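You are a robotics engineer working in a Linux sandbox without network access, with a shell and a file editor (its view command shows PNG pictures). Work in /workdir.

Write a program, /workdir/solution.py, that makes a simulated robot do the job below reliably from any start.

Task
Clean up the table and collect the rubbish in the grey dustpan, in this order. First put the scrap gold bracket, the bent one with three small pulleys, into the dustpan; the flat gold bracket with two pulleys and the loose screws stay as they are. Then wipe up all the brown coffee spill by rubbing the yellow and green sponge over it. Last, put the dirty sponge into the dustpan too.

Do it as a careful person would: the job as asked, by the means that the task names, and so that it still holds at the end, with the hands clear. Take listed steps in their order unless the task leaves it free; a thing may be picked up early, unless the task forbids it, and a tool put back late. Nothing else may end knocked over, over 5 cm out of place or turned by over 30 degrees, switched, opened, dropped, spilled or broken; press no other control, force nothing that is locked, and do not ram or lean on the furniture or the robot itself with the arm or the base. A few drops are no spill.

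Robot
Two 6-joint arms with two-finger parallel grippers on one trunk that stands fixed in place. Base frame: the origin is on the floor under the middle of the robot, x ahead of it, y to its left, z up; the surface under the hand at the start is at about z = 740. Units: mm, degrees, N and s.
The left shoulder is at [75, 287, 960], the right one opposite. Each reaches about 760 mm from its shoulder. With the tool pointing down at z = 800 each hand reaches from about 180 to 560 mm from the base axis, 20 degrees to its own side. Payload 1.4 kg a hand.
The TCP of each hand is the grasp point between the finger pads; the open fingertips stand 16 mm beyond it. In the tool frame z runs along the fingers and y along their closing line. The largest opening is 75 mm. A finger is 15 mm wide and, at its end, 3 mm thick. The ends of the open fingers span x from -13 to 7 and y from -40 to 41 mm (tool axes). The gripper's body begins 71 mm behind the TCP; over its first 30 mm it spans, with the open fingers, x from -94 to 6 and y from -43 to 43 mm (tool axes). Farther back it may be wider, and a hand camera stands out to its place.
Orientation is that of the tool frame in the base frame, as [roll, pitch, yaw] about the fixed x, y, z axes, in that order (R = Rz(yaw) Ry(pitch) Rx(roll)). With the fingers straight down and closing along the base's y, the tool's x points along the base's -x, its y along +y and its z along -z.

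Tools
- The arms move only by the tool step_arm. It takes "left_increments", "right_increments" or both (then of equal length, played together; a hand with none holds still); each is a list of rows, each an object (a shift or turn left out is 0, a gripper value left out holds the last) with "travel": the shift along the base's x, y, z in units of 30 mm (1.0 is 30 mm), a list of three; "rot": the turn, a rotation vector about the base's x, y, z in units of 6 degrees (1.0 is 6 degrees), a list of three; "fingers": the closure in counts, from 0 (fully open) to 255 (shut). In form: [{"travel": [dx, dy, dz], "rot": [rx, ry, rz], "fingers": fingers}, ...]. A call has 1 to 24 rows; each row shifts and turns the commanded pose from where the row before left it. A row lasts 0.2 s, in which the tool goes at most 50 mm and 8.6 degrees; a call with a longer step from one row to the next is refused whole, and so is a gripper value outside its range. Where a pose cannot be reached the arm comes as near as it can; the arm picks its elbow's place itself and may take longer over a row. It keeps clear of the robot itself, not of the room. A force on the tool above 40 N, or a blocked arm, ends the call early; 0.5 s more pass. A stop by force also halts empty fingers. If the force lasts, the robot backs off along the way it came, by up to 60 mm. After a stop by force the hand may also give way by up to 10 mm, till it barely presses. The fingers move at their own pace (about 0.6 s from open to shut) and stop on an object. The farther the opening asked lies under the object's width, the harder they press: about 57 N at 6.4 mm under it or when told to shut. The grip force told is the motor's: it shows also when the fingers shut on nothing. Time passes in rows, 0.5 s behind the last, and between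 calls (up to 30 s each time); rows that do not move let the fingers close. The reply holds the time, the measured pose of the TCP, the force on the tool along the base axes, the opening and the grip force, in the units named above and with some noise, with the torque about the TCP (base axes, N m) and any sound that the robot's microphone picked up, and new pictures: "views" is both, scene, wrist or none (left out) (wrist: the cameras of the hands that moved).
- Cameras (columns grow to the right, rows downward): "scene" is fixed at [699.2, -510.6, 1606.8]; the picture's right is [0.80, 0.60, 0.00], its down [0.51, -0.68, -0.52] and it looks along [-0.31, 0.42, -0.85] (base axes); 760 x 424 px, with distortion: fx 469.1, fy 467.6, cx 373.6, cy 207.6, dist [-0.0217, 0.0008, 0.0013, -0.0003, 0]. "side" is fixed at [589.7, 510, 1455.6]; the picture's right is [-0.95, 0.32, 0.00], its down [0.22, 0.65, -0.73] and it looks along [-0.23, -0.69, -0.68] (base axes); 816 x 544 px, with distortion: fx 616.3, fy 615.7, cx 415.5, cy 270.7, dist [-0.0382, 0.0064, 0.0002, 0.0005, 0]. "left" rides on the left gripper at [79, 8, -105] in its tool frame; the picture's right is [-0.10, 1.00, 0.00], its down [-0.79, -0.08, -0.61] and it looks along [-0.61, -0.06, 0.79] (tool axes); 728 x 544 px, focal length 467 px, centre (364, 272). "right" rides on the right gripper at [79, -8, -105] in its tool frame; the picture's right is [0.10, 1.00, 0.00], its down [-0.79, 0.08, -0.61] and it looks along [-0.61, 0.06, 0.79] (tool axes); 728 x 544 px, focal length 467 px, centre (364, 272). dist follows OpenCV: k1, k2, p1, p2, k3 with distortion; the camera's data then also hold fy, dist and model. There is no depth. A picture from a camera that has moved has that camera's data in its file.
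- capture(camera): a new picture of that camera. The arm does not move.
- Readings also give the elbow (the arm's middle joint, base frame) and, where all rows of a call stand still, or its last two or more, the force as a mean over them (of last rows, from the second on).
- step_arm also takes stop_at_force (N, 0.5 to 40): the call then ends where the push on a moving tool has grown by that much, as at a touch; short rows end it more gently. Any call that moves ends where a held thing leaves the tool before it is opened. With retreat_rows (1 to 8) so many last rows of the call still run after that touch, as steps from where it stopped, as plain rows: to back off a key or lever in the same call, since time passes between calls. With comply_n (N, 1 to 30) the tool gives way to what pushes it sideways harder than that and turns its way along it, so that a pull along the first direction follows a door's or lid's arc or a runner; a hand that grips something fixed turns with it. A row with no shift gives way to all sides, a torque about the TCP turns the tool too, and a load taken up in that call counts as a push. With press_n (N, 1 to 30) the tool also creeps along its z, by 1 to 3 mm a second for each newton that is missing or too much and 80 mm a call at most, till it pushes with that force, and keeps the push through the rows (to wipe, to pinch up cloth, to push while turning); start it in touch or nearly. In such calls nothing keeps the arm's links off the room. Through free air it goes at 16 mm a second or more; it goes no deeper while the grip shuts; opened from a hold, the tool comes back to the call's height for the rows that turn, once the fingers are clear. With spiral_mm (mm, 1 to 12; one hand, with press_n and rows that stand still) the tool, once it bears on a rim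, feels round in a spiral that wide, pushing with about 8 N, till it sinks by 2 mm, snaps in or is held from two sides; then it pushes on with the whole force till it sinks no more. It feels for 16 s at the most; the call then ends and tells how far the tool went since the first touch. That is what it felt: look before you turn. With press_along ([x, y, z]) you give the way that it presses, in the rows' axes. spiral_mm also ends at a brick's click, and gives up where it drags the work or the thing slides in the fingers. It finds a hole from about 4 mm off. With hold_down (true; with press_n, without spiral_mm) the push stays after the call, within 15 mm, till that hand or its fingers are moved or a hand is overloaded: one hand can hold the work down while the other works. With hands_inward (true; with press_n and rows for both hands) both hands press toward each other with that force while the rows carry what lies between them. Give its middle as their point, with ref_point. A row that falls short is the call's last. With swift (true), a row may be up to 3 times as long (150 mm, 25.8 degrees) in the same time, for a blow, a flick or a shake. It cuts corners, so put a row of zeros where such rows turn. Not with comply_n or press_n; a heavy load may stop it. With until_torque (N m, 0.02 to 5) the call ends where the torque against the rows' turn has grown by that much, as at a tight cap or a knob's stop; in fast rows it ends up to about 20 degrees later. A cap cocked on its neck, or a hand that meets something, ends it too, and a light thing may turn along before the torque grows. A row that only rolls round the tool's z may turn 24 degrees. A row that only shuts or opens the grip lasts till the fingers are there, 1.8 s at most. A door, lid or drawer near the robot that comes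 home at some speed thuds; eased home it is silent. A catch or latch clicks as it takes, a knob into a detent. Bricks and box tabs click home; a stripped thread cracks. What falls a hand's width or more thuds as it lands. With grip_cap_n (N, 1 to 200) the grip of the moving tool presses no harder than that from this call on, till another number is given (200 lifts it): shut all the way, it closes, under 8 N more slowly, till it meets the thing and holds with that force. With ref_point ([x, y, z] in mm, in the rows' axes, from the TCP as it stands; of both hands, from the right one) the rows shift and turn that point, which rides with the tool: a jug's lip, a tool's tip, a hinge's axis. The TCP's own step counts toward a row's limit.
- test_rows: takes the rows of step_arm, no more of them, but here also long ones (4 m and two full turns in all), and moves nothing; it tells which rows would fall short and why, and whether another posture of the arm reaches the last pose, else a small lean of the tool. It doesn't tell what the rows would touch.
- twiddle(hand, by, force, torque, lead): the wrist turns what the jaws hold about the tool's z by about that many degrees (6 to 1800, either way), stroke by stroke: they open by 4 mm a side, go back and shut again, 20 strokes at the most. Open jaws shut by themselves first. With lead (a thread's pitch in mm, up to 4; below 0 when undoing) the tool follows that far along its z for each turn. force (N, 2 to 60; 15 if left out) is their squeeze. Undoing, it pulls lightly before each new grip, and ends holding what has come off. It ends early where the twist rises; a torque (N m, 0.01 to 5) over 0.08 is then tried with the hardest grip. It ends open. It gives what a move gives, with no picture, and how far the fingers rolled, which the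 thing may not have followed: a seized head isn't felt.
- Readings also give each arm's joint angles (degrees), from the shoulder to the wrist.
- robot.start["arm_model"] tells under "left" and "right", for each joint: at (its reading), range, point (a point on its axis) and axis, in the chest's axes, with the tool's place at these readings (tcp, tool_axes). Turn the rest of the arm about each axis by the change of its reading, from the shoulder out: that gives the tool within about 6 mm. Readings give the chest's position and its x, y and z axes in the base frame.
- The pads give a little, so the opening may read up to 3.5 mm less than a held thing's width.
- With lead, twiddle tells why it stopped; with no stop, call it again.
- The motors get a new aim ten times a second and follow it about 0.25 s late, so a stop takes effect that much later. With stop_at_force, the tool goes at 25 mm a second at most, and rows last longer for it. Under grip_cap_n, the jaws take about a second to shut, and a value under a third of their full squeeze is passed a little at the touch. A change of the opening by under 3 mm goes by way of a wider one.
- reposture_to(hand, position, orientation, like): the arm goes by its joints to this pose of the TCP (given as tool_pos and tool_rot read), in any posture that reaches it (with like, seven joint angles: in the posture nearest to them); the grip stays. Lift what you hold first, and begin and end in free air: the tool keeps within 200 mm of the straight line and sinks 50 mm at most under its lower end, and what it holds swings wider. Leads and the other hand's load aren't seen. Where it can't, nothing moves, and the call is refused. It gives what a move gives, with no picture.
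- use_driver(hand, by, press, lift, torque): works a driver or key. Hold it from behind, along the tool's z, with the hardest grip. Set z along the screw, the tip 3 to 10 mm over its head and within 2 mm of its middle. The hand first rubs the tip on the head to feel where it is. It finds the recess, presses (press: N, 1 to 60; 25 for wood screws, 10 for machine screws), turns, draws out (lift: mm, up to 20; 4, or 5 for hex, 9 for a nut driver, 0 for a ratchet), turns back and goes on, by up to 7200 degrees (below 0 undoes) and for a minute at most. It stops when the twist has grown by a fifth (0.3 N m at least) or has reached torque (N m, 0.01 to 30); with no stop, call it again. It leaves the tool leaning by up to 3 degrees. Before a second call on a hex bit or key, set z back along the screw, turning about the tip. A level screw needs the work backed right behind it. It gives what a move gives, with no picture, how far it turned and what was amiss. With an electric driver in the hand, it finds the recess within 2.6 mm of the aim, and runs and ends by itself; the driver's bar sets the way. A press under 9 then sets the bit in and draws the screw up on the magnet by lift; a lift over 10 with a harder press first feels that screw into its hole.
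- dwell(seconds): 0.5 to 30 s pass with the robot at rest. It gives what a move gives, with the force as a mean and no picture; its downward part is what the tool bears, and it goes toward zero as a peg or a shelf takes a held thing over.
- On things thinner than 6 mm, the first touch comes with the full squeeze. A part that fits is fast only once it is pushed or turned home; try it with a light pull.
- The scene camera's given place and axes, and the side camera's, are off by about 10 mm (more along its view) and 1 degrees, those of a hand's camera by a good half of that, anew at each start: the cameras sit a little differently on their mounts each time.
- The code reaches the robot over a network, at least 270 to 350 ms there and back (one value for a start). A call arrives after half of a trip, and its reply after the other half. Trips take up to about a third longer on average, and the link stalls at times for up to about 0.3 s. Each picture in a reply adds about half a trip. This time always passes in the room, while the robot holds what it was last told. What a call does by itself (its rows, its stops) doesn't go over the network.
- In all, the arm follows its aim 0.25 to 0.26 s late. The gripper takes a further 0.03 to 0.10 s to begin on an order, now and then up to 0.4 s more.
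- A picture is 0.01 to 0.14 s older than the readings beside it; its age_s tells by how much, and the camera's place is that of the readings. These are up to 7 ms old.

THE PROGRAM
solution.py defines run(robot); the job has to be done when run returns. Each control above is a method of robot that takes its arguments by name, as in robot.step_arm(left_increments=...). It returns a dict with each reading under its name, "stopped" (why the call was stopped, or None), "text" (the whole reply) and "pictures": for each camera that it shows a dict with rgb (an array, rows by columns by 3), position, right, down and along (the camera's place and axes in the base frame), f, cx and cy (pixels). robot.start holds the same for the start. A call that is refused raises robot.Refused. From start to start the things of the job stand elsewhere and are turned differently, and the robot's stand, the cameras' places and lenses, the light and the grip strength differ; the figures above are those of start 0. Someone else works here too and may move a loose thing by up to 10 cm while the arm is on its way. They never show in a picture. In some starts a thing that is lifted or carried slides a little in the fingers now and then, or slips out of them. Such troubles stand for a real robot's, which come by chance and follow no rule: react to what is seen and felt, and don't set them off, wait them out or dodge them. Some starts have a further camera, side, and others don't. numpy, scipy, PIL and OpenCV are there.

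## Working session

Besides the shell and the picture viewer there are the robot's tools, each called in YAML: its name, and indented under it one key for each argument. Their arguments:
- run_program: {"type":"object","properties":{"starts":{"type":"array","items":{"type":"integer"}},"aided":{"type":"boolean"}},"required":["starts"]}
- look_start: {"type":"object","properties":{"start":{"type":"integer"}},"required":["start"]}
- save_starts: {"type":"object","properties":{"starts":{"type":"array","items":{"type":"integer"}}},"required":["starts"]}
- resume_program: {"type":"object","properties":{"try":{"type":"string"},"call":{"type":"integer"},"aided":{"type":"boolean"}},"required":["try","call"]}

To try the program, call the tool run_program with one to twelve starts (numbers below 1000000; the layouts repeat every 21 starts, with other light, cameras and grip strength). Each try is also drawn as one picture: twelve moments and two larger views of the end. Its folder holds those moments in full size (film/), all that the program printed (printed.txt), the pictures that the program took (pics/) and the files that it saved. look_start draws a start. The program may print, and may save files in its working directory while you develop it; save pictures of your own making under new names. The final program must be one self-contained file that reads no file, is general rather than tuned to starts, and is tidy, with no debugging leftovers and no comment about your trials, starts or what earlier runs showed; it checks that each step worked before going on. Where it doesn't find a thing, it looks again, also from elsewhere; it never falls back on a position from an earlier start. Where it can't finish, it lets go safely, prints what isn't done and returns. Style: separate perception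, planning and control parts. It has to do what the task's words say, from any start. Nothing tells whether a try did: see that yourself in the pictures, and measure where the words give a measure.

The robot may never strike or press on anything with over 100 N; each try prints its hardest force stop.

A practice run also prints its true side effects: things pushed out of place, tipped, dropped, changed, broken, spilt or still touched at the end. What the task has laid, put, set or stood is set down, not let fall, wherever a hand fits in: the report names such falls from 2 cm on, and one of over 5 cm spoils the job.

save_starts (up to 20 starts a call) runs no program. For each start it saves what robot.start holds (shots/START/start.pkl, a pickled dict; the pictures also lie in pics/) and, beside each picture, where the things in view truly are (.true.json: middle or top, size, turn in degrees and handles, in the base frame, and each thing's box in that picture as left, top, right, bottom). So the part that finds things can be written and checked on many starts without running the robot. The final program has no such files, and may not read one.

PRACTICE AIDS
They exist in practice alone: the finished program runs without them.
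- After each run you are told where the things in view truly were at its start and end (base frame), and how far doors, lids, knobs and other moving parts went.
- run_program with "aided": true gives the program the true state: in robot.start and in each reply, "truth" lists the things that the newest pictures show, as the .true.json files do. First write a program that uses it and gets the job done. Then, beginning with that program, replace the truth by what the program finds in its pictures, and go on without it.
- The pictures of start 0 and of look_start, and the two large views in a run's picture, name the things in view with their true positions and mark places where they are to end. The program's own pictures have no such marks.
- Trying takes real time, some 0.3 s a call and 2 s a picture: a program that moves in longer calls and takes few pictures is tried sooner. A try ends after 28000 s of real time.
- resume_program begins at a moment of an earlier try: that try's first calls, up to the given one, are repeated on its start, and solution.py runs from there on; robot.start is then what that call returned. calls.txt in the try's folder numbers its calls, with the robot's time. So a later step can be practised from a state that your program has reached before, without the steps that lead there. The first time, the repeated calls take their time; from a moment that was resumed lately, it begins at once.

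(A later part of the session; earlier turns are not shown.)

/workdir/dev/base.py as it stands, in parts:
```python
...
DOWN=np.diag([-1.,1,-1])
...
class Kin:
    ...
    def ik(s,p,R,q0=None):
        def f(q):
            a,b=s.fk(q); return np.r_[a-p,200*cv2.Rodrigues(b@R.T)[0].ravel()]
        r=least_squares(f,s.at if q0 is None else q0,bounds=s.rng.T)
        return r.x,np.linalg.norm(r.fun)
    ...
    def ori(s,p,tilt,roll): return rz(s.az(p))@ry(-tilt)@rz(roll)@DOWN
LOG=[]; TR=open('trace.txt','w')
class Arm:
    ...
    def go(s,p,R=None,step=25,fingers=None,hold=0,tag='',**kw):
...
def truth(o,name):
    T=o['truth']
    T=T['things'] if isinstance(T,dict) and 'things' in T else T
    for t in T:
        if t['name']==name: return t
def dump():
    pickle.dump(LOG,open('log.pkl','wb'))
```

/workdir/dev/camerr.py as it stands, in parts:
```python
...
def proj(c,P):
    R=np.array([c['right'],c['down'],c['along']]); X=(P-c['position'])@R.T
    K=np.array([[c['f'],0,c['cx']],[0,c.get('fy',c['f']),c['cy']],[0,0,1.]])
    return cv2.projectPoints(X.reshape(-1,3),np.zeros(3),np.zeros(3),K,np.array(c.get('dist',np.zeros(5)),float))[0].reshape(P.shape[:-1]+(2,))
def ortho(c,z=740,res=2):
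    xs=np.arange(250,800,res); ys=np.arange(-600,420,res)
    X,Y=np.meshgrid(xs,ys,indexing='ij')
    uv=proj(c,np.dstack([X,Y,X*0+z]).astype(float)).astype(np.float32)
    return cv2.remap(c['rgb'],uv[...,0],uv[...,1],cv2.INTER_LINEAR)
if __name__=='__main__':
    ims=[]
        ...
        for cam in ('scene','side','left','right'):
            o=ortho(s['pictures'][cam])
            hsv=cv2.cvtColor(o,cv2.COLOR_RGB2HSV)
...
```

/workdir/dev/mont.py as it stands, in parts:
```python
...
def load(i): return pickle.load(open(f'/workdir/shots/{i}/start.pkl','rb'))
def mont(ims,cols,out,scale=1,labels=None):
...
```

View /workdir/pics/a.png

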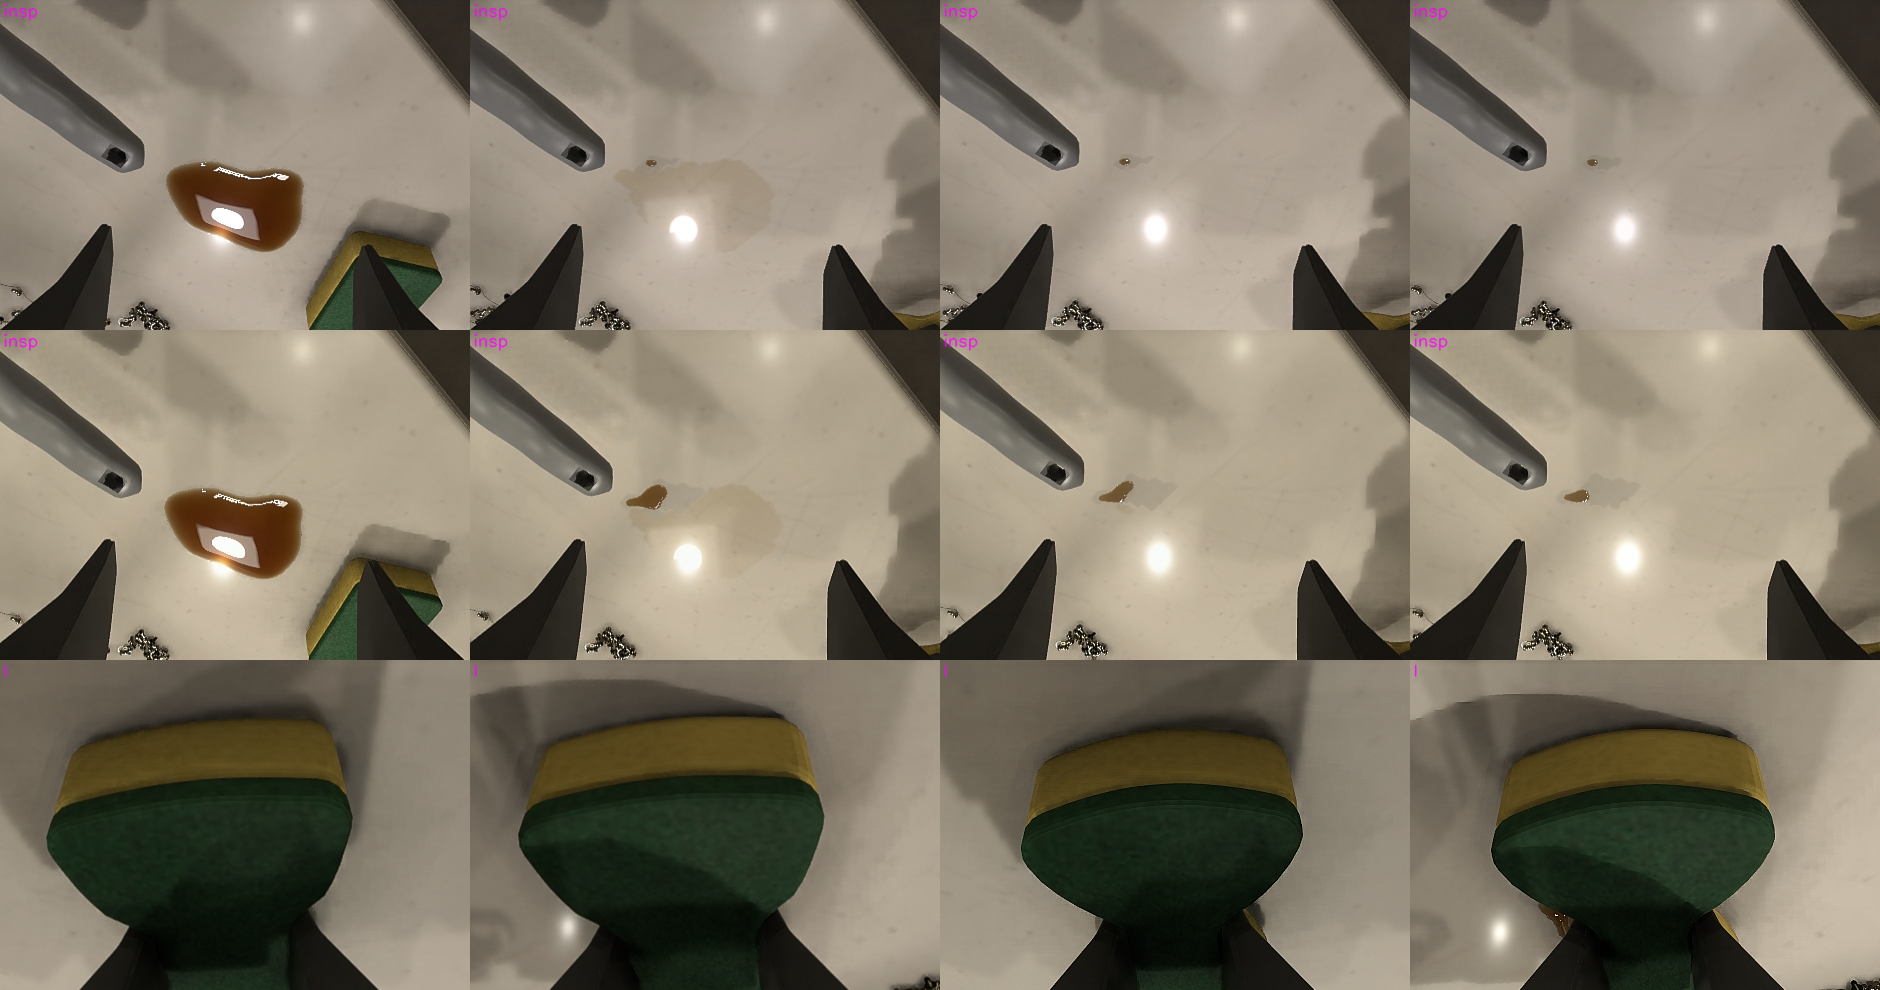

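```bash
cd /workdir/dev; cat > pan.py <<'EOF'
from camerr import *
from scipy.optimize import minimize
from scipy.ndimage import map_coordinates
def truthof(i,name):
    for f in glob.glob(f'/workdir/shots/{i}/pics/*.true.json'):
        for t in json.load(open(f))['things']:
            if t['name']==name: return t
def edges(g):
    F,Wf,Lp,B,Wb,H,Hx,T,Tz,Rz,hw=g
    E=[[(F,-Wf,0),(F,Wf,0)],[(Lp,-Wf+3,3),(Lp,Wf-3,3)],[(B,-Wb,H),(B,Wb,H)],[(B+3,-Wb+2,0),(B+3,Wb-2,0)]]
    w=lambda x:Wb+(Wf-Wb)*(x-B)/(F-B)
    for s in (-1,1):
        E+=[[(F,s*Wf,0),(B+3,s*(Wb-2),0)],[(F,s*Wf,3),(Hx,s*w(Hx),H)],[(Hx,s*w(Hx),H),(B,s*Wb,H)],[(B,s*hw,Rz),(T,s*hw,Tz)]]
    return np.array(E,float)
def show(g):
  ims=[]
  for i,cam in ((0,'side'),(5,'side'),(3,'scene'),(16,'scene'),(1,'right'),(21,'scene')):
    c=load(i)['pictures'][cam]; t=truthof(i,'dustpan')
    gr=np.log(cv2.GaussianBlur(c['rgb'].mean(2),(0,0),1.2)+5); gx=cv2.Sobel(gr,-1,1,0); gy=cv2.Sobel(gr,-1,0,1)
    def P(x):
        R=Ro.from_euler('z',t['yaw']+x[2]/3,degrees=True).as_matrix()
        return proj(c,edges(g)@R.T+[t['centre'][0]+x[0],t['centre'][1]+x[1],740])
    def sc(x):
        u=P(x); s=np.linspace(0.05,.95,20)[None,:,None]; p=u[:,:1]*(1-s)+u[:,1:]*s; d=u[:,1]-u[:,0]
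        a=map_coordinates(gx,[p[...,1],p[...,0]],order=1); b=map_coordinates(gy,[p[...,1],p[...,0]],order=1)
        return -np.minimum(abs(a*d[:,1:]-b*d[:,:1]),0.8*np.linalg.norm(d,axis=1)[:,None]).sum()
    x=min([(a,b,0) for a in range(-36,37,3) for b in range(-36,37,3)],key=sc); x=minimize(sc,x,method='Nelder-Mead',options={'initial_simplex':np.array(x)+np.r_[np.zeros((1,3)),2*np.eye(3)]}).x
    u=P(x); lo=np.maximum(u.reshape(-1,2).min(0)-12,0).astype(int); hi=(u.reshape(-1,2).max(0)+12).astype(int); k=min(620/(hi-lo)[0],460/(hi-lo)[1])
    im=cv2.resize(c['rgb'][lo[1]:hi[1],lo[0]:hi[0]],None,fx=k,fy=k,interpolation=cv2.INTER_CUBIC)
    for a,b in (u-lo+.5)*k: cv2.line(im,tuple(a.astype(int)),tuple(b.astype(int)),(255,0,0),1,cv2.LINE_AA)
    ims.append(im)
  mont(ims,3,'../pics/a.png')
if __name__=='__main__': show([171,122,133,-60,108,55,0,-171,56,42,12])
EOF
python3 pan.py
```

```text
(no output)
```

View /workdir/pics/a.png

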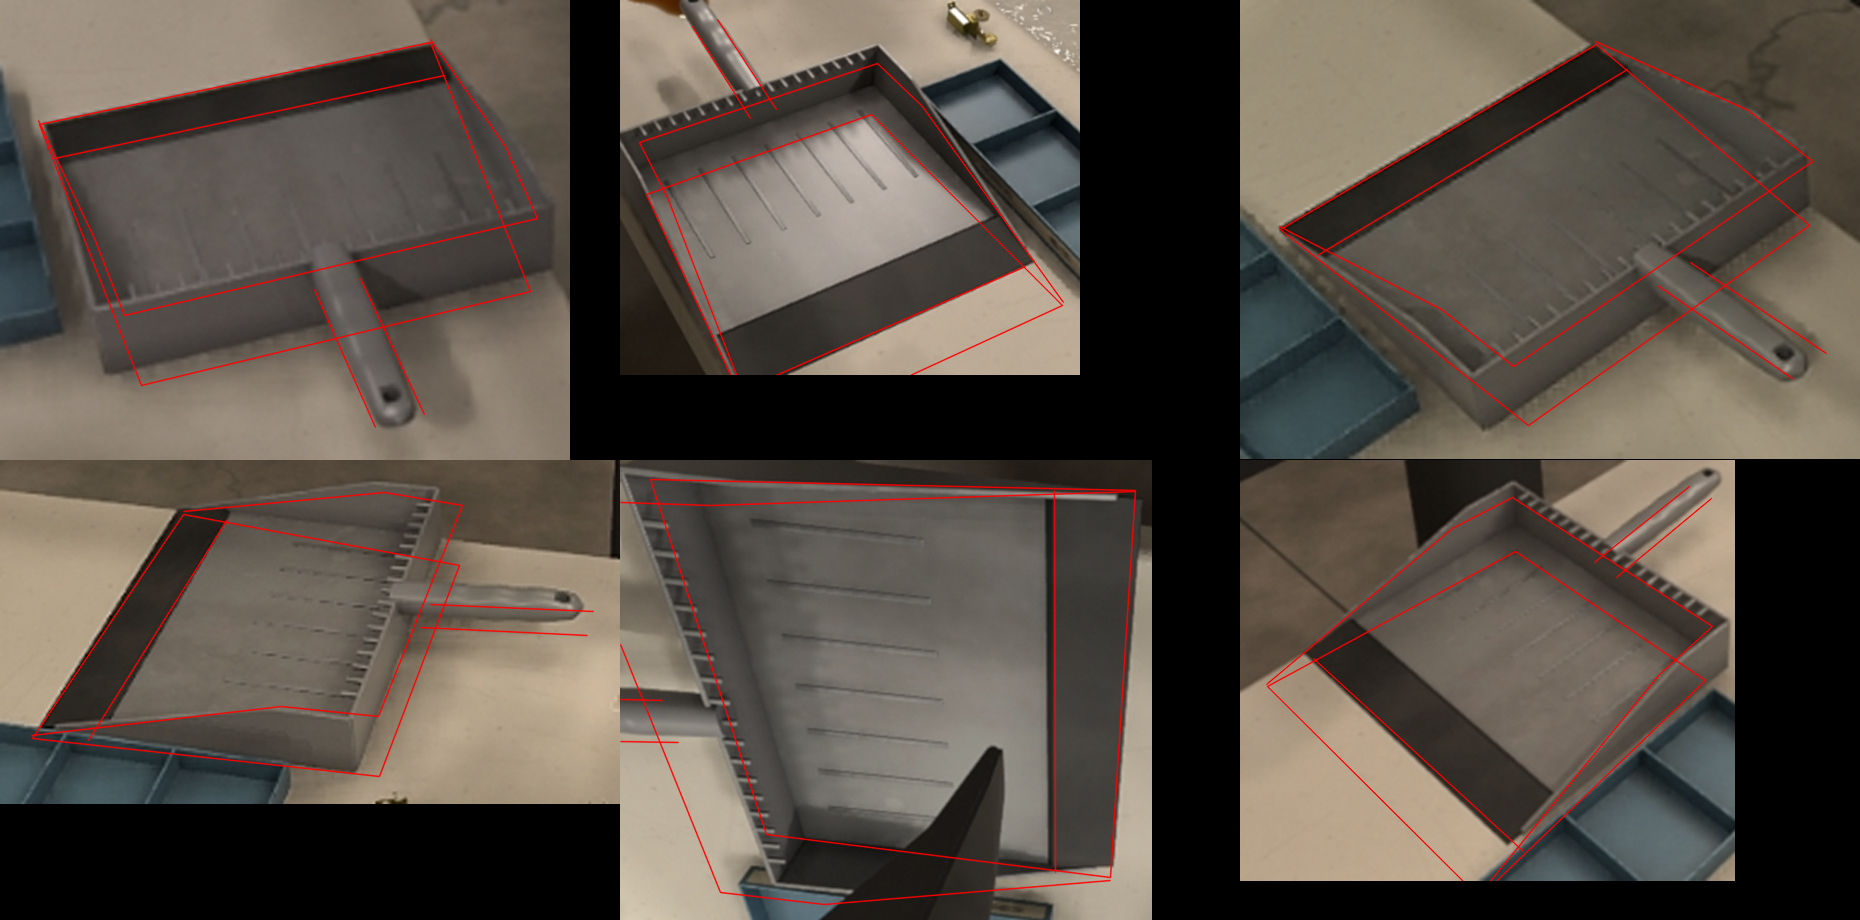

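```bash
cd /workdir/dev; sed -i 's/B+3,/B,/g; s/-Wb+2/-Wb/; s/Wb-2/Wb/g; s/Wf+3/Wf/; s/Wf-3/Wf/' pan.py; python3 -c "
from pan import *
show([171,120,131,-44,121,56,8,-171,57,49,13])"
```

```text
(no output)
```

View /workdir/pics/a.png

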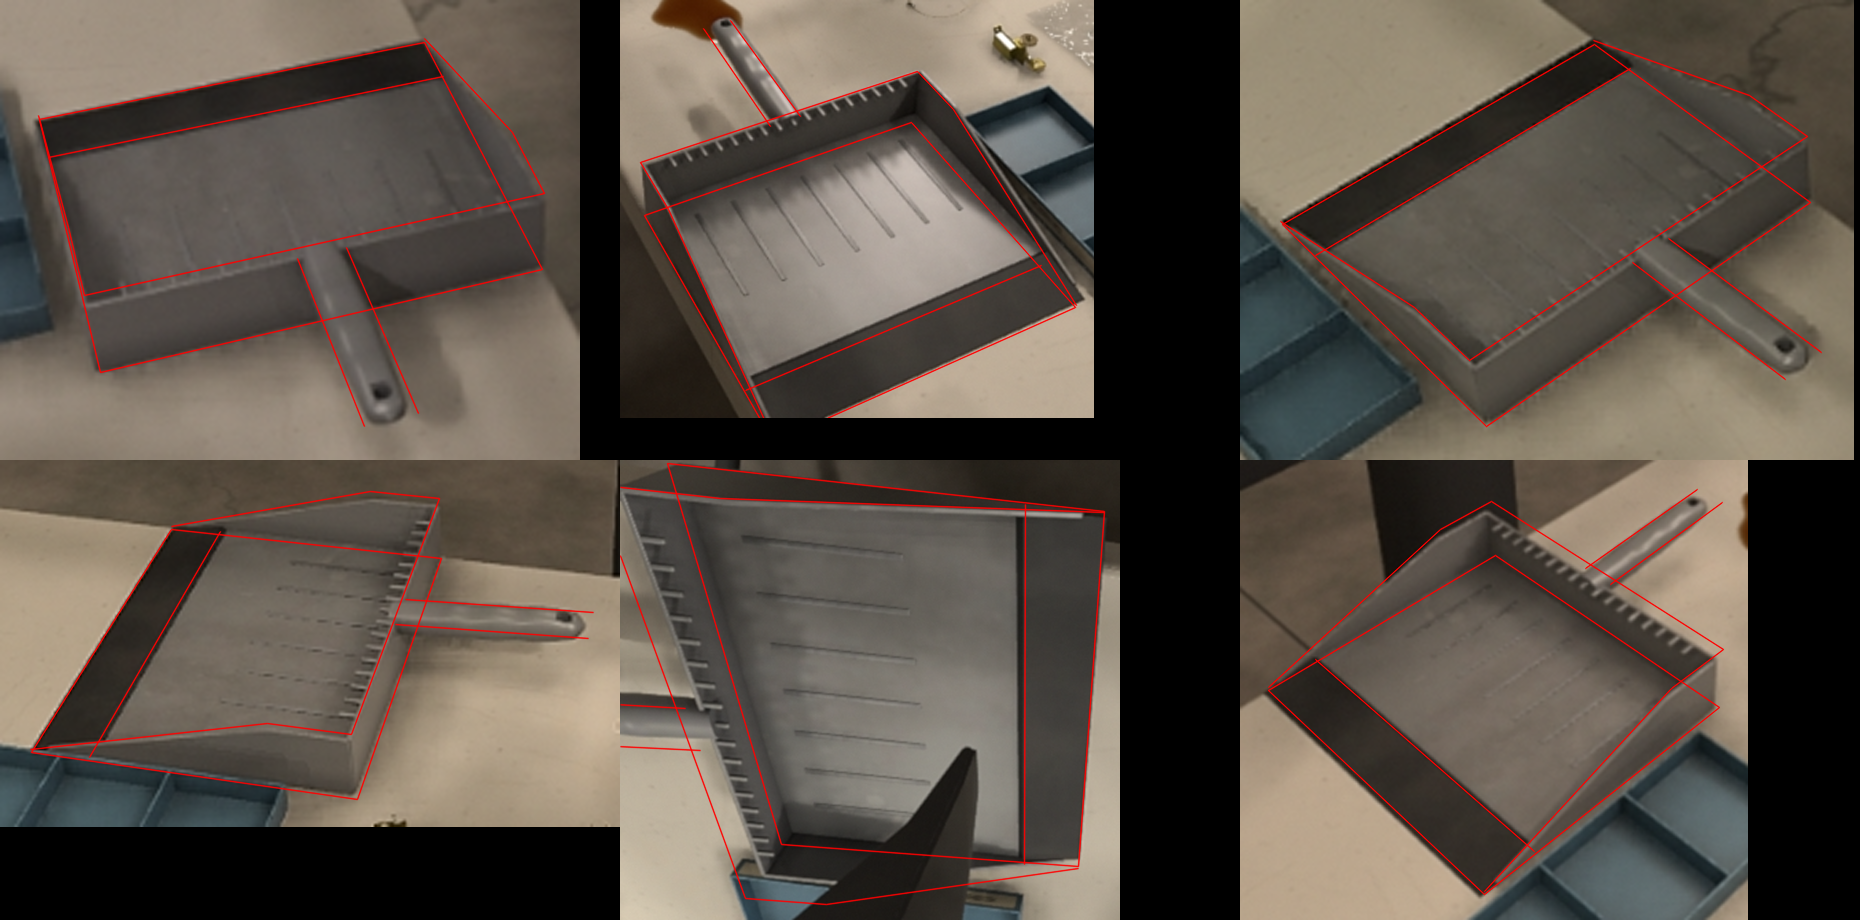

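```bash
cd /workdir/dev; cat > t.py <<'EOF'
from camerr import *
ims=[]
for i,cam in ((0,'scene'),(4,'scene'),(11,'scene'),(12,'side'),(21,'scene'),(1,'right')):
    c=load(i)['pictures'][cam]
    o=ortho(c,res=2.2); f=np.log(cv2.GaussianBlur(o.astype(np.float32),(0,0),0.7)+6)
    v=f.mean(2); ok=o.sum(2)>0; w=np.median(f[ok&(v>np.percentile(v[ok],60))],0); f-=w
    def cm(a,lo,hi): return cv2.applyColorMap(np.clip((a-lo)/(hi-lo)*255,0,255).astype(np.uint8),cv2.COLORMAP_TURBO)[...,::-1]
    ims+=[cm(f.mean(2),-1.6,0.4),cm(f[...,0]-f[...,2],-.25,.25),cm(f[...,1]-f[...,2],0,1),cm(f[...,0]-f[...,1],-.8,.8)]
mont(ims,4,'../pics/a.png')
EOF
python3 t.py
```

```text
(no output)
```

View /workdir/pics/a.png

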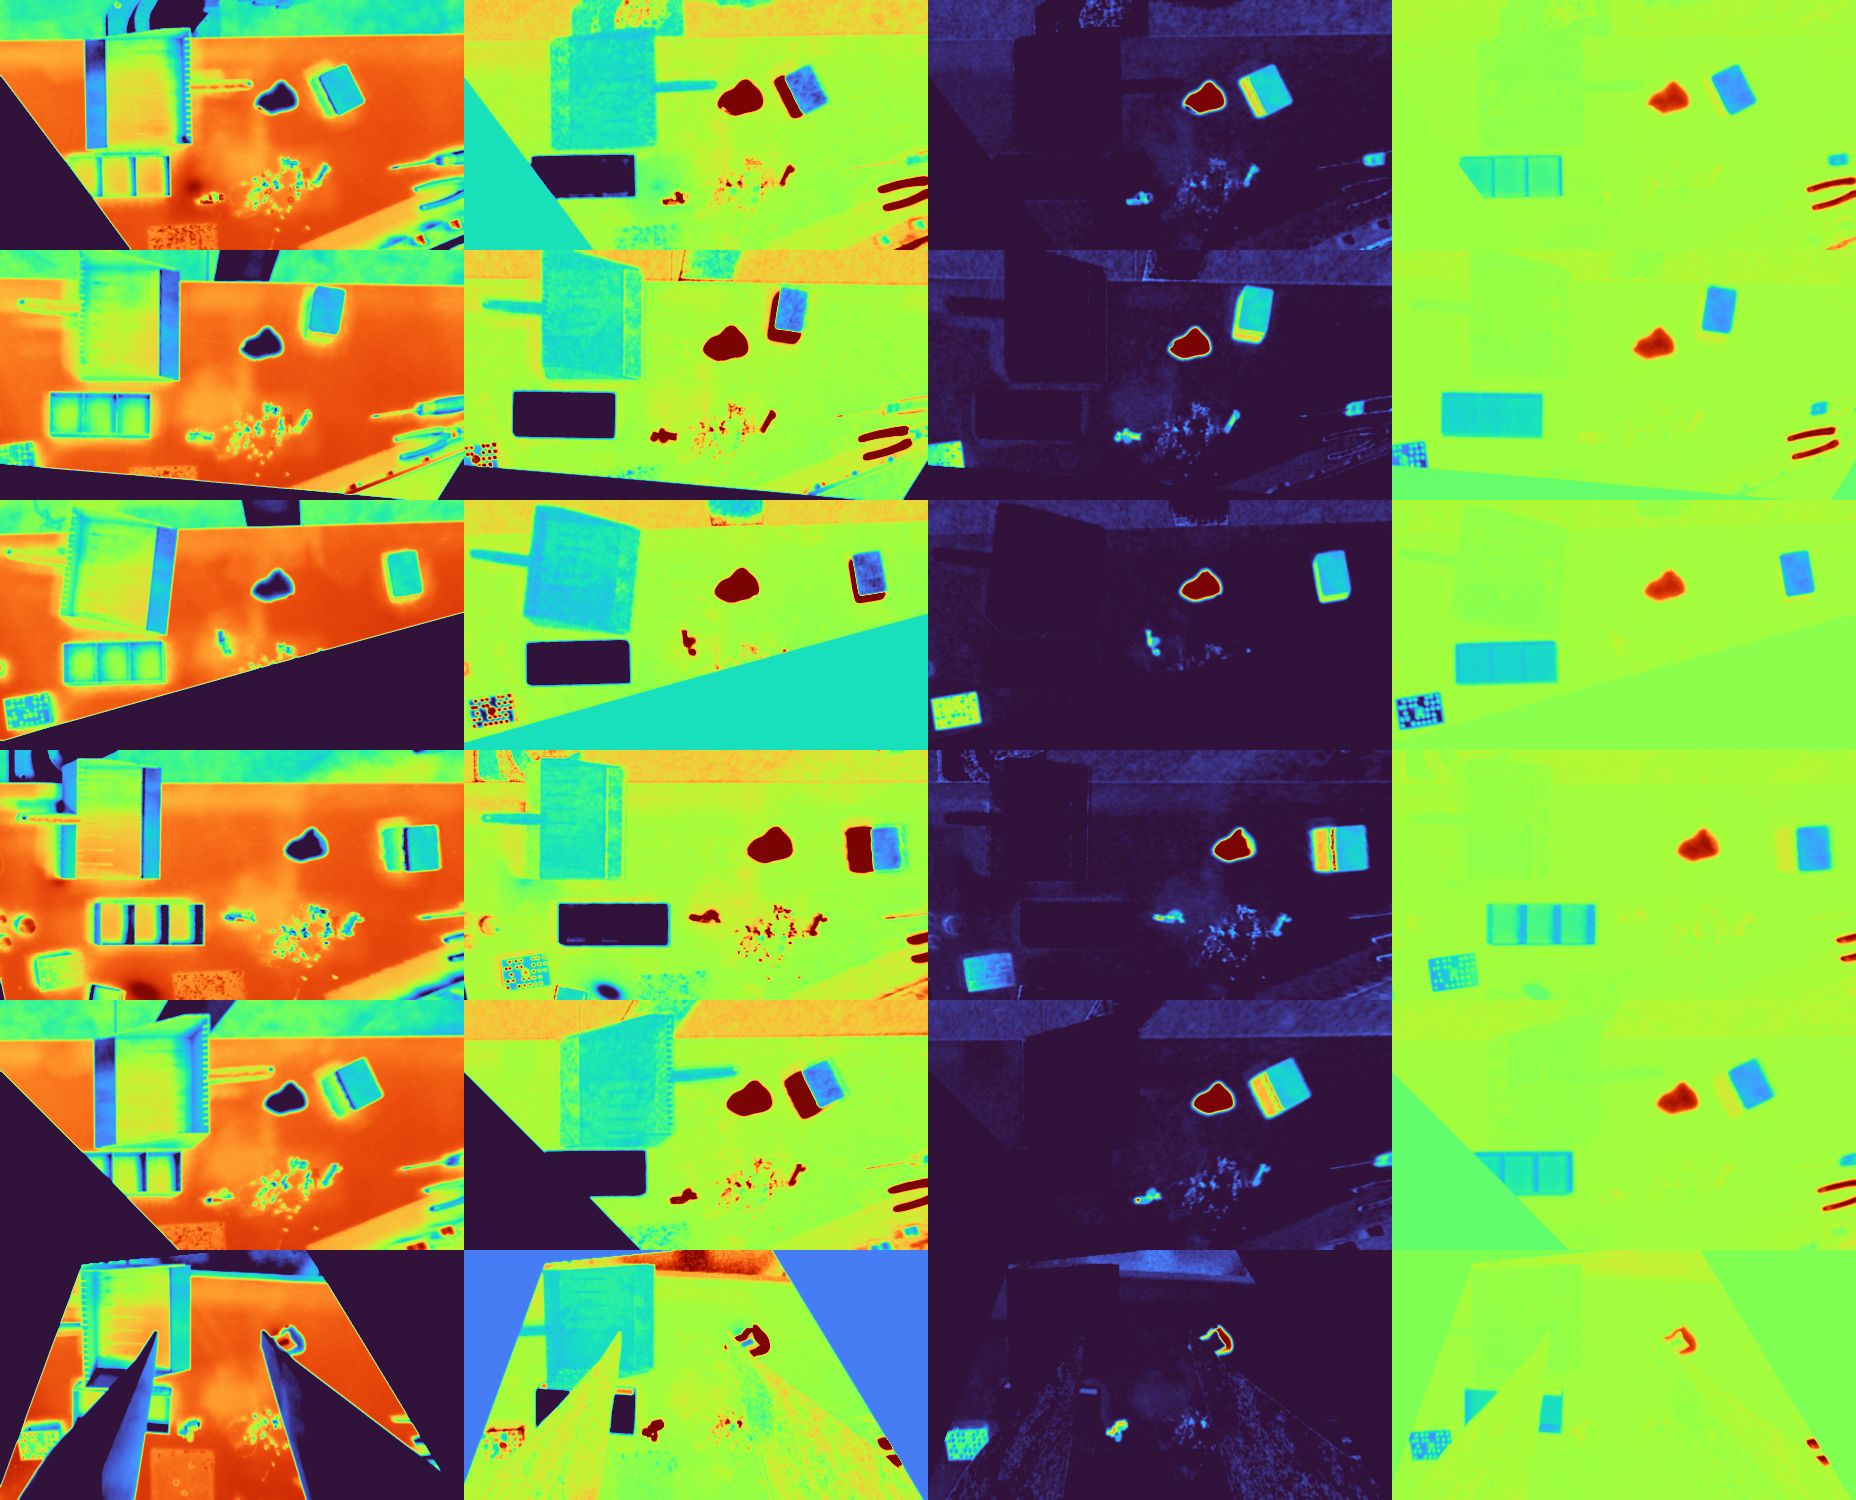

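```bash
cd /workdir/dev; cat > t.py <<'EOF'
from camerr import *
np.set_printoptions(precision=3)
for r in ('003_start0','005_start8','007_start21'):
    L=pickle.load(open(f'../runs/{r}/log.pkl','rb'))
    for cam in ('left','right','scene'):
        out=[]
        for t,o in L:
            if cam in o['pictures']:
                f=np.log(o['pictures'][cam]['rgb'][::3,::3].astype(float)+.5); v=f.mean(2); w=f[(v>np.percentile(v,75))&(v<np.percentile(v,95))].mean(0)
                out.append('%d/%.3f'%(np.exp(w[1]),w[0]-w[2]))
        print(r,cam,*out)
EOF
python3 t.py
cat > e5.py <<'EOF'
def run(robot):
    LOG.append(('start',robot.start))
    L=Arm(robot,'left'); R=Arm(robot,'right')
    def reach(A,p,roll):
        for tilt in range(0,60,3):
            q,e=A.k.ik(p,A.k.ori(p,tilt,roll))
            if e<0.5 and q[2]>35: break
        return A.k.ori(p,tilt,roll)
    try:
        b=np.array(truth(robot.start,'three pulley bracket')['centre'])
        L.go([300,300,990],step=45)
        p=np.array([330,-270,940.]); R.go(p,reach(R,p,0),step=40,hold=2,views='both',tag='pan')
        p=np.array([430,-270,840.]); R.go(p,reach(R,p,0),step=40,hold=2,views='both',tag='pan')
        p=np.array([380,-60,930.]); R.go(p,reach(R,p,0),step=40,hold=2,views='wrist',tag='spill')
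        p=b+[-130,-30,140]; R.go(p,reach(R,p,0),step=40,hold=2,views='wrist',tag='b')
        p=b+[-35,-20,110]; R.go(p,reach(R,p,90),step=40,hold=2,views='both',tag='b')
        p=b+[-20,0,55]; R.go(p,reach(R,p,70),step=40,hold=2,views='wrist',tag='b')
        p=np.array([510,20,870.]); R.go(p,reach(R,p,80),step=40,hold=2,views='wrist',tag='two')
        R.go([300,-300,990],DOWN,step=45)
        p=np.array([560,90,860.]); L.go(p,reach(L,p,-80),step=40,hold=2,views='wrist',tag='two')
        p=np.array([490,100,880.]); L.go(p,reach(L,p,0),step=40,hold=2,views='wrist',tag='two')
        p=np.array([560,90,860.]); L.go(p,reach(L,p,80),step=40,hold=2,views='wrist',tag='two')
    finally: dump()
EOF
cat base.py e5.py > ../solution.py; df -h /workdir | tail -1
```

```text
003_start0 left 141/0.170
003_start0 right 166/0.159 164/0.157 166/0.157 164/0.158 183/0.157
003_start0 scene 146/0.108 145/0.112 147/0.113 147/0.112 146/0.112
005_start8 left 151/0.199 160/0.190 147/0.193 142/0.197 142/0.203 144/0.210 148/0.201 160/0.192 153/0.196 155/0.191 159/0.197 145/0.198
005_start8 right 216/0.208
005_start8 scene 151/0.165
007_start21 left 186/0.164 160/0.175 171/0.178 168/0.178 176/0.178
007_start21 right 182/0.206 174/0.209 174/0.210 175/0.208 178/0.208
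007_start21 scene 168/0.272 167/0.275 167/0.275 167/0.275 167/0.274
/dev/vda        252G  1.9G   80G   3% /
```

run_program:
  starts: [2,10,11,17]
  aided: true

```text
start 2: the program ran to its end; ended at 37 s after 12 calls; force stops 0; side effects: dust sponge was laid on the spill, not wiped over it; picture: runs/008_start2/film.png
truly, at the start (base frame, mm): three pulley bracket middle [571.0, -28.0, 753.0], turned -148.0 degrees; dustpan middle [421.0, -310.0, 772.0], turned -91.0 degrees; sponge middle [461.0, 239.0, 756.0]; dial cord pulley middle [569.0, -19.0, 756.0], turned to -0.0 degrees (shut 0.0, open 360.0); dial cord pulley middle [576.0, -26.0, 747.0], turned to -0.0 degrees (shut 0.0, open 360.0); dial cord pulley middle [590.0, -18.0, 744.0], turned to 0.0 degrees (shut 0.0, open 360.0); dial cord pulley middle [620.0, 122.0, 749.0], turned to -0.0 degrees (shut 0.0, open 360.0); snapped dial cord middle [647.0, -46.0, 751.0]; 13 mm flat washer middle [623.0, 29.0, 740.0], turned -39.0 degrees; two pulley bracket middle [630.0, 110.0, 746.0], turned -90.0 degrees
truly, at the end (base frame, mm): three pulley bracket middle [571.0, -28.0, 753.0], turned -148.0 degrees; dustpan middle [421.0, -310.0, 772.0], turned -91.0 degrees; sponge middle [461.0, 239.0, 756.0]; 8 mm pan head screw middle [606.0, 53.0, 746.0], turned 52.0 degrees; 7 mm pan head screw middle [599.0, 53.0, 742.0], turned 179.0 degrees; 5 mm pan head screw middle [604.0, 59.0, 742.0], turned -162.0 degrees; 5 mm pan head screw middle [604.0, 49.0, 745.0], turned -96.0 degrees; 4 mm pan head screw middle [599.0, 45.0, 742.0], turned -156.0 degrees; 12.2 mm crowned washer middle [607.0, 52.0, 743.0], turned -19.0 degrees; 5 mm pan head screw middle [592.0,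 39.0, 742.0], turned 93.0 degrees; 5 mm pan head screw middle [599.0, 40.0, 742.0], turned 68.0 degrees; dial cord pulley middle [620.0, 122.0, 749.0], turned to -0.0 degrees (shut 0.0, open 360.0); 4 mm pan head screw middle [604.0, 44.0, 742.0], turned 53.0 degrees; 5 mm pan head screw middle [613.0, 55.0, 742.0], turned 162.0 degrees; 5 mm pan head screw middle [597.0, 35.0, 742.0], turned -8.0 degrees; 5 mm pan head screw middle [614.0, 49.0, 742.0], turned 130.0 degrees
truly, parts that move: dial cord pulley turns from 0 (shut) to 360 (open) degrees: -0 at the start, -0 to -0 on the way, -0 at the end; dial cord pulley turns from 0 (shut) to 360 (open) degrees: -0 at the start, -0 to -0 on the way, -0 at the end; dial cord pulley turns from 0 (shut) to 360 (open) degrees: 0 at the start, 0 to 0 on the way, 0 at the end; dial cord pulley turns from 0 (shut) to 360 (open) degrees: -0 at the start, -0 to -0 on the way, -0 at the end; parts scale tare button slides from 0 (shut) to 2 (open) mm: -0 at the start, -0 to -0 on the way, -0 at the end; dial cord pulley turns from 0 (shut) to 360 (open) degrees: -0 at the start, -0 to -0 on the way, -0 at the end

start 10: the program ran to its end; ended at 37 s after 12 calls; force stops 0; side effects: dust sponge was laid on the spill, not wiped over it; picture: runs/008_start10/film.png
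truly, at the start (base frame, mm): three pulley bracket middle [643.0, -216.0, 753.0], turned 153.0 degrees; dustpan middle [426.0, -273.0, 772.0], turned 91.0 degrees; sponge middle [466.0, 157.0, 756.0]; dial cord pulley middle [649.0, -210.0, 756.0], turned to -0.0 degrees (shut 0.0, open 360.0); sorting tray middle [628.0, -385.0, 750.0], turned -90.0 degrees; snapped dial cord middle [647.0, -96.0, 751.0]; dial cord pulley middle [620.0, 72.0, 749.0], turned to -0.0 degrees (shut 0.0, open 360.0); two pulley bracket middle [630.0, 60.0, 746.0], turned -90.0 degrees
truly, at the end (base frame, mm): three pulley bracket middle [643.0, -216.0, 753.0], turned 153.0 degrees; dustpan middle [426.0, -273.0, 772.0], turned 91.0 degrees; sponge middle [466.0, 157.0, 756.0]; dial cord pulley middle [620.0, 72.0, 749.0], turned to -0.0 degrees (shut 0.0, open 360.0); two pulley bracket middle [630.0, 60.0, 746.0], turned -90.0 degrees; 5 mm pan head screw middle [604.0, 9.0, 742.0], turned -162.0 degrees; dial cord pulley middle [649.0, 51.0, 749.0], turned to -0.0 degrees (shut 0.0, open 360.0); 7 mm pan head screw middle [599.0, 3.0, 742.0], turned 179.0 degrees; 8 mm pan head screw middle [606.0, 3.0, 746.0], turned 52.0 degrees; 5 mm pan head screw middle [622.0, 17.0, 742.0], turned 88.0 degrees; 5 mm pan head screw middle [604.0, -1.0, 745.0], turned -96.0 degrees; dial pointer carriage middle [638.0, 29.0, 747.0], turned -86.0 degrees; 12.2 mm crowned washer middle [607.0, 2.0, 743.0], turned -19.0 degrees; 5 mm pan head screw middle [613.0, 5.0, 742.0], turned 162.0 degrees; 4 mm pan head screw middle [647.0, 38.0, 742.0], turned -164.0 degrees; 6 mm pan head screw middle [623.0, 12.0, 742.0], turned 42.0 degrees
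truly, parts that move: dial cord pulley turns from 0 (shut) to 360 (open) degrees: -0 at the start, -0 to -0 on the way, -0 at the end; dial cord pulley turns from 0 (shut) to 360 (open) degrees: -0 at the start, -0 to -0 on the way, -0 at the end; parts scale tare button slides from 0 (shut) to 2 (open) mm: -0 at the start, -0 to -0 on the way, -0 at the end; dial cord pulley turns from 0 (shut) to 360 (open) degrees: -0 at the start, -0 to -0 on the way, -0 at the end; dial cord pulley turns from 0 (shut) to 360 (open) degrees: 0 at the start, 0 to 0 on the way, 0 at the end; dial cord pulley turns from 0 (shut) to 360 (open) degrees: -0 at the start, -0 to -0 on the way, -0 at the end; dial cord pulley turns from 0 (shut) to 360 (open) degrees: -0 at the start, -0 to -0 on the way, -0 at the end; receiver tuning knob turns from 0 (shut) to 270 (open) degrees: 0 at the start, 0 to 0 on the way, 0 at the end

start 11: the program ran to its end; ended at 37 s after 12 calls; force stops 0; side effects: dust sponge was laid on the spill, not wiped over it; picture: runs/008_start11/film.png
truly, at the start (base frame, mm): three pulley bracket middle [538.0, -91.0, 753.0], turned -156.0 degrees; dustpan middle [373.0, -377.0, 772.0], turned 83.0 degrees; sponge middle [406.0, 307.0, 756.0]; 7 mm pan head screw middle [542.0, 27.0, 742.0], turned -39.0 degrees; 8 mm pan head screw middle [556.0, 53.0, 746.0], turned 52.0 degrees; dial cord pulley middle [570.0, 122.0, 749.0], turned to -0.0 degrees (shut 0.0, open 360.0); 12.2 mm crowned washer middle [557.0, 52.0, 743.0], turned -19.0 degrees; 7 mm pan head screw middle [548.0, 28.0, 742.0], turned -36.0 degrees; dial cord pulley middle [537.0, -82.0, 756.0], turned to -0.0 degrees (shut 0.0, open 360.0); two pulley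 bracket middle [579.0, 110.0, 746.0], turned -90.0 degrees; dial cord pulley middle [544.0, -90.0, 747.0], turned to -0.0 degrees (shut 0.0, open 360.0); dial pointer carriage middle [588.0, 79.0, 747.0], turned -86.0 degrees; 13 mm flat washer middle [573.0, 29.0, 740.0], turned -39.0 degrees; dial cord pulley middle [599.0, 101.0, 749.0], turned to -0.0 degrees (shut 0.0, open 360.0); dial cord pulley middle [558.0, -84.0, 744.0], turned to 0.0 degrees (shut 0.0, open 360.0); 12.8 mm crowned washer middle [611.0, 48.0, 740.0], turned -73.0 degrees
truly, at the end (base frame, mm): three pulley bracket middle [538.0, -91.0, 753.0], turned -156.0 degrees; dustpan middle [373.0, -377.0, 772.0], turned 83.0 degrees; sponge middle [406.0, 307.0, 756.0]; dial cord pulley middle [570.0, 122.0, 749.0], turned to -0.0 degrees (shut 0.0, open 360.0); two pulley bracket middle [579.0, 110.0, 746.0], turned -90.0 degrees; dial cord pulley middle [599.0, 101.0, 749.0], turned to -0.0 degrees (shut 0.0, open 360.0); dial pointer carriage middle [588.0, 79.0, 747.0], turned -86.0 degrees; 8 mm pan head screw middle [556.0, 53.0, 746.0], turned 52.0 degrees; 5 mm pan head screw middle [572.0, 68.0, 742.0], turned 88.0 degrees; 5 mm pan head screw middle [554.0, 59.0, 742.0], turned -162.0 degrees; 6 mm pan head screw middle [573.0, 62.0, 742.0], turned 42.0 degrees; 5 mm pan head screw middle [579.0, 63.0, 742.0], turned 180.0 degrees; 5 mm pan head screw middle [563.0, 55.0, 742.0], turned 162.0 degrees; 5 mm pan head screw middle [554.0, 49.0, 745.0], turned -96.0 degrees; 4 mm pan head screw middle [597.0, 89.0, 742.0], turned -164.0 degrees; 12.2 mm crowned washer middle [557.0, 52.0, 743.0], turned -19.0 degrees
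truly, parts that move: dial cord pulley turns from 0 (shut) to 360 (open) degrees: -0 at the start, -0 to -0 on the way, -0 at the end; dial cord pulley turns from 0 (shut) to 360 (open) degrees: -0 at the start, -0 to -0 on the way, -0 at the end; dial cord pulley turns from 0 (shut) to 360 (open) degrees: -0 at the start, -0 to -0 on the way, -0 at the end; dial cord pulley turns from 0 (shut) to 360 (open) degrees: -0 at the start, -0 to -0 on the way, -0 at the end; dial cord pulley turns from 0 (shut) to 360 (open) degrees: 0 at the start, 0 to 0 on the way, 0 at the end; dial cord pulley turns from 0 (shut) to 360 (open) degrees: -0 at the start, -0 to -0 on the way, -0 at the end

start 17: the program ran to its end; ended at 38 s after 12 calls; force stops 0; side effects: dust sponge was laid on the spill, not wiped over it; picture: runs/008_start17/film.png
truly, at the start (base frame, mm): three pulley bracket middle [621.0, -182.0, 753.0], turned 11.0 degrees; dustpan middle [445.0, -232.0, 772.0], turned -90.0 degrees; sponge middle [380.0, 150.0, 756.0]; dial cord pulley middle [599.0, -185.0, 744.0], turned to 0.0 degrees (shut 0.0, open 360.0); dial cord pulley middle [620.0, -191.0, 756.0], turned to -0.0 degrees (shut 0.0, open 360.0); dial cord pulley middle [615.0, -182.0, 747.0], turned to -0.0 degrees (shut 0.0, open 360.0); dial cord pulley middle [620.0, 122.0, 749.0], turned to -0.0 degrees (shut 0.0, open 360.0); 13 mm flat washer middle [623.0, 29.0, 740.0], turned -39.0 degrees; two pulley bracket middle [630.0, 110.0, 746.0], turned -90.0 degrees; dial pointer carriage middle [638.0, 79.0, 747.0], turned -86.0 degrees; 7 mm pan head screw middle [637.0, 62.0, 742.0], turned 6.0 degrees; split washer middle [629.0, -16.0, 740.0], turned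 -28.0 degrees
truly, at the end (base frame, mm): three pulley bracket middle [621.0, -182.0, 753.0], turned 11.0 degrees; dustpan middle [444.0, -230.0, 772.0], turned -89.0 degrees; sponge middle [380.0, 150.0, 756.0]; 8 mm pan head screw middle [606.0, 53.0, 746.0], turned 52.0 degrees; 7 mm pan head screw middle [599.0, 53.0, 742.0], turned 179.0 degrees; 5 mm pan head screw middle [604.0, 59.0, 742.0], turned -162.0 degrees; 5 mm pan head screw middle [604.0, 49.0, 745.0], turned -96.0 degrees; 4 mm pan head screw middle [599.0, 45.0, 742.0], turned -156.0 degrees; 12.2 mm crowned washer middle [607.0, 52.0, 743.0], turned -19.0 degrees; dial cord pulley middle [620.0, 122.0, 749.0], turned to -0.0 degrees (shut 0.0, open 360.0); 5 mm pan head screw middle [592.0, 39.0, 742.0], turned 93.0 degrees; 5 mm pan head screw middle [599.0, 40.0, 742.0], turned 68.0 degrees; 4 mm pan head screw middle [604.0, 44.0, 742.0], turned 53.0 degrees; 5 mm pan head screw middle [613.0, 55.0, 742.0], turned 162.0 degrees; 5 mm pan head screw middle [597.0, 35.0, 742.0], turned -8.0 degrees; 5 mm pan head screw middle [622.0, 67.0, 742.0], turned 88.0 degrees
truly, parts that move: dial cord pulley turns from 0 (shut) to 360 (open) degrees: 0 at the start, 0 to 0 on the way, 0 at the end; dial cord pulley turns from 0 (shut) to 360 (open) degrees: -0 at the start, -0 to -0 on the way, -0 at the end; dial cord pulley turns from 0 (shut) to 360 (open) degrees: -0 at the start, -0 to -0 on the way, -0 at the end; dial cord pulley turns from 0 (shut) to 360 (open) degrees: -0 at the start, -0 to -0 on the way, -0 at the end; parts scale tare button slides from 0 (shut) to 2 (open) mm: -0 at the start, -0 to -0 on the way, -0 at the end; dial cord pulley turns from 0 (shut) to 360 (open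) degrees: 0 at the start, 0 to 0 on the way, -0 at the end
```

```bash
cd /workdir/dev; cat > t.py <<'EOF'
from camerr import *
ims=[]
for r in (2,10,11,17):
    L=pickle.load(open(f'../runs/008_start{r}/log.pkl','rb'))
    T={t['name']:t for t in L[0][1]['truth']}
    row1=[];row2=[]
    for t,o in L:
        if t in('b','two'):
            c=o['pictures'].get('right') or o['pictures']['left']
            f=cv2.GaussianBlur(c['rgb'].astype(np.float32),(0,0),.8); v=f.mean(2); w=np.median(f[(v>np.percentile(v,70))],0)
            l=np.log(f/w*w.mean()+6); red=l[...,0]-l[...,1]; ye=l[...,1]-l[...,2]
            P=np.array(T['three pulley bracket' if t=='b' else 'two pulley bracket']['centre'])
            X,Y=np.meshgrid(np.arange(-55,55,.5),np.arange(-55,55,.5),indexing='ij'); uv=proj(c,np.dstack([X+P[0],Y+P[1],X*0+752])).astype(np.float32)
            rm=lambda a: cv2.remap(a,uv[...,0],uv[...,1],1)
            row1.append(rm(c['rgb']))
            m=np.dstack([(ye>0.22)*255,(ye>0.12)*255,(red>0.03+0.3*ye)*255]).astype(np.uint8); row2.append(rm(m))
    ims+=row1+row2
mont(ims,14,'../pics/a.png',0.64)
EOF
python3 t.py
```

```text
(no output)
```

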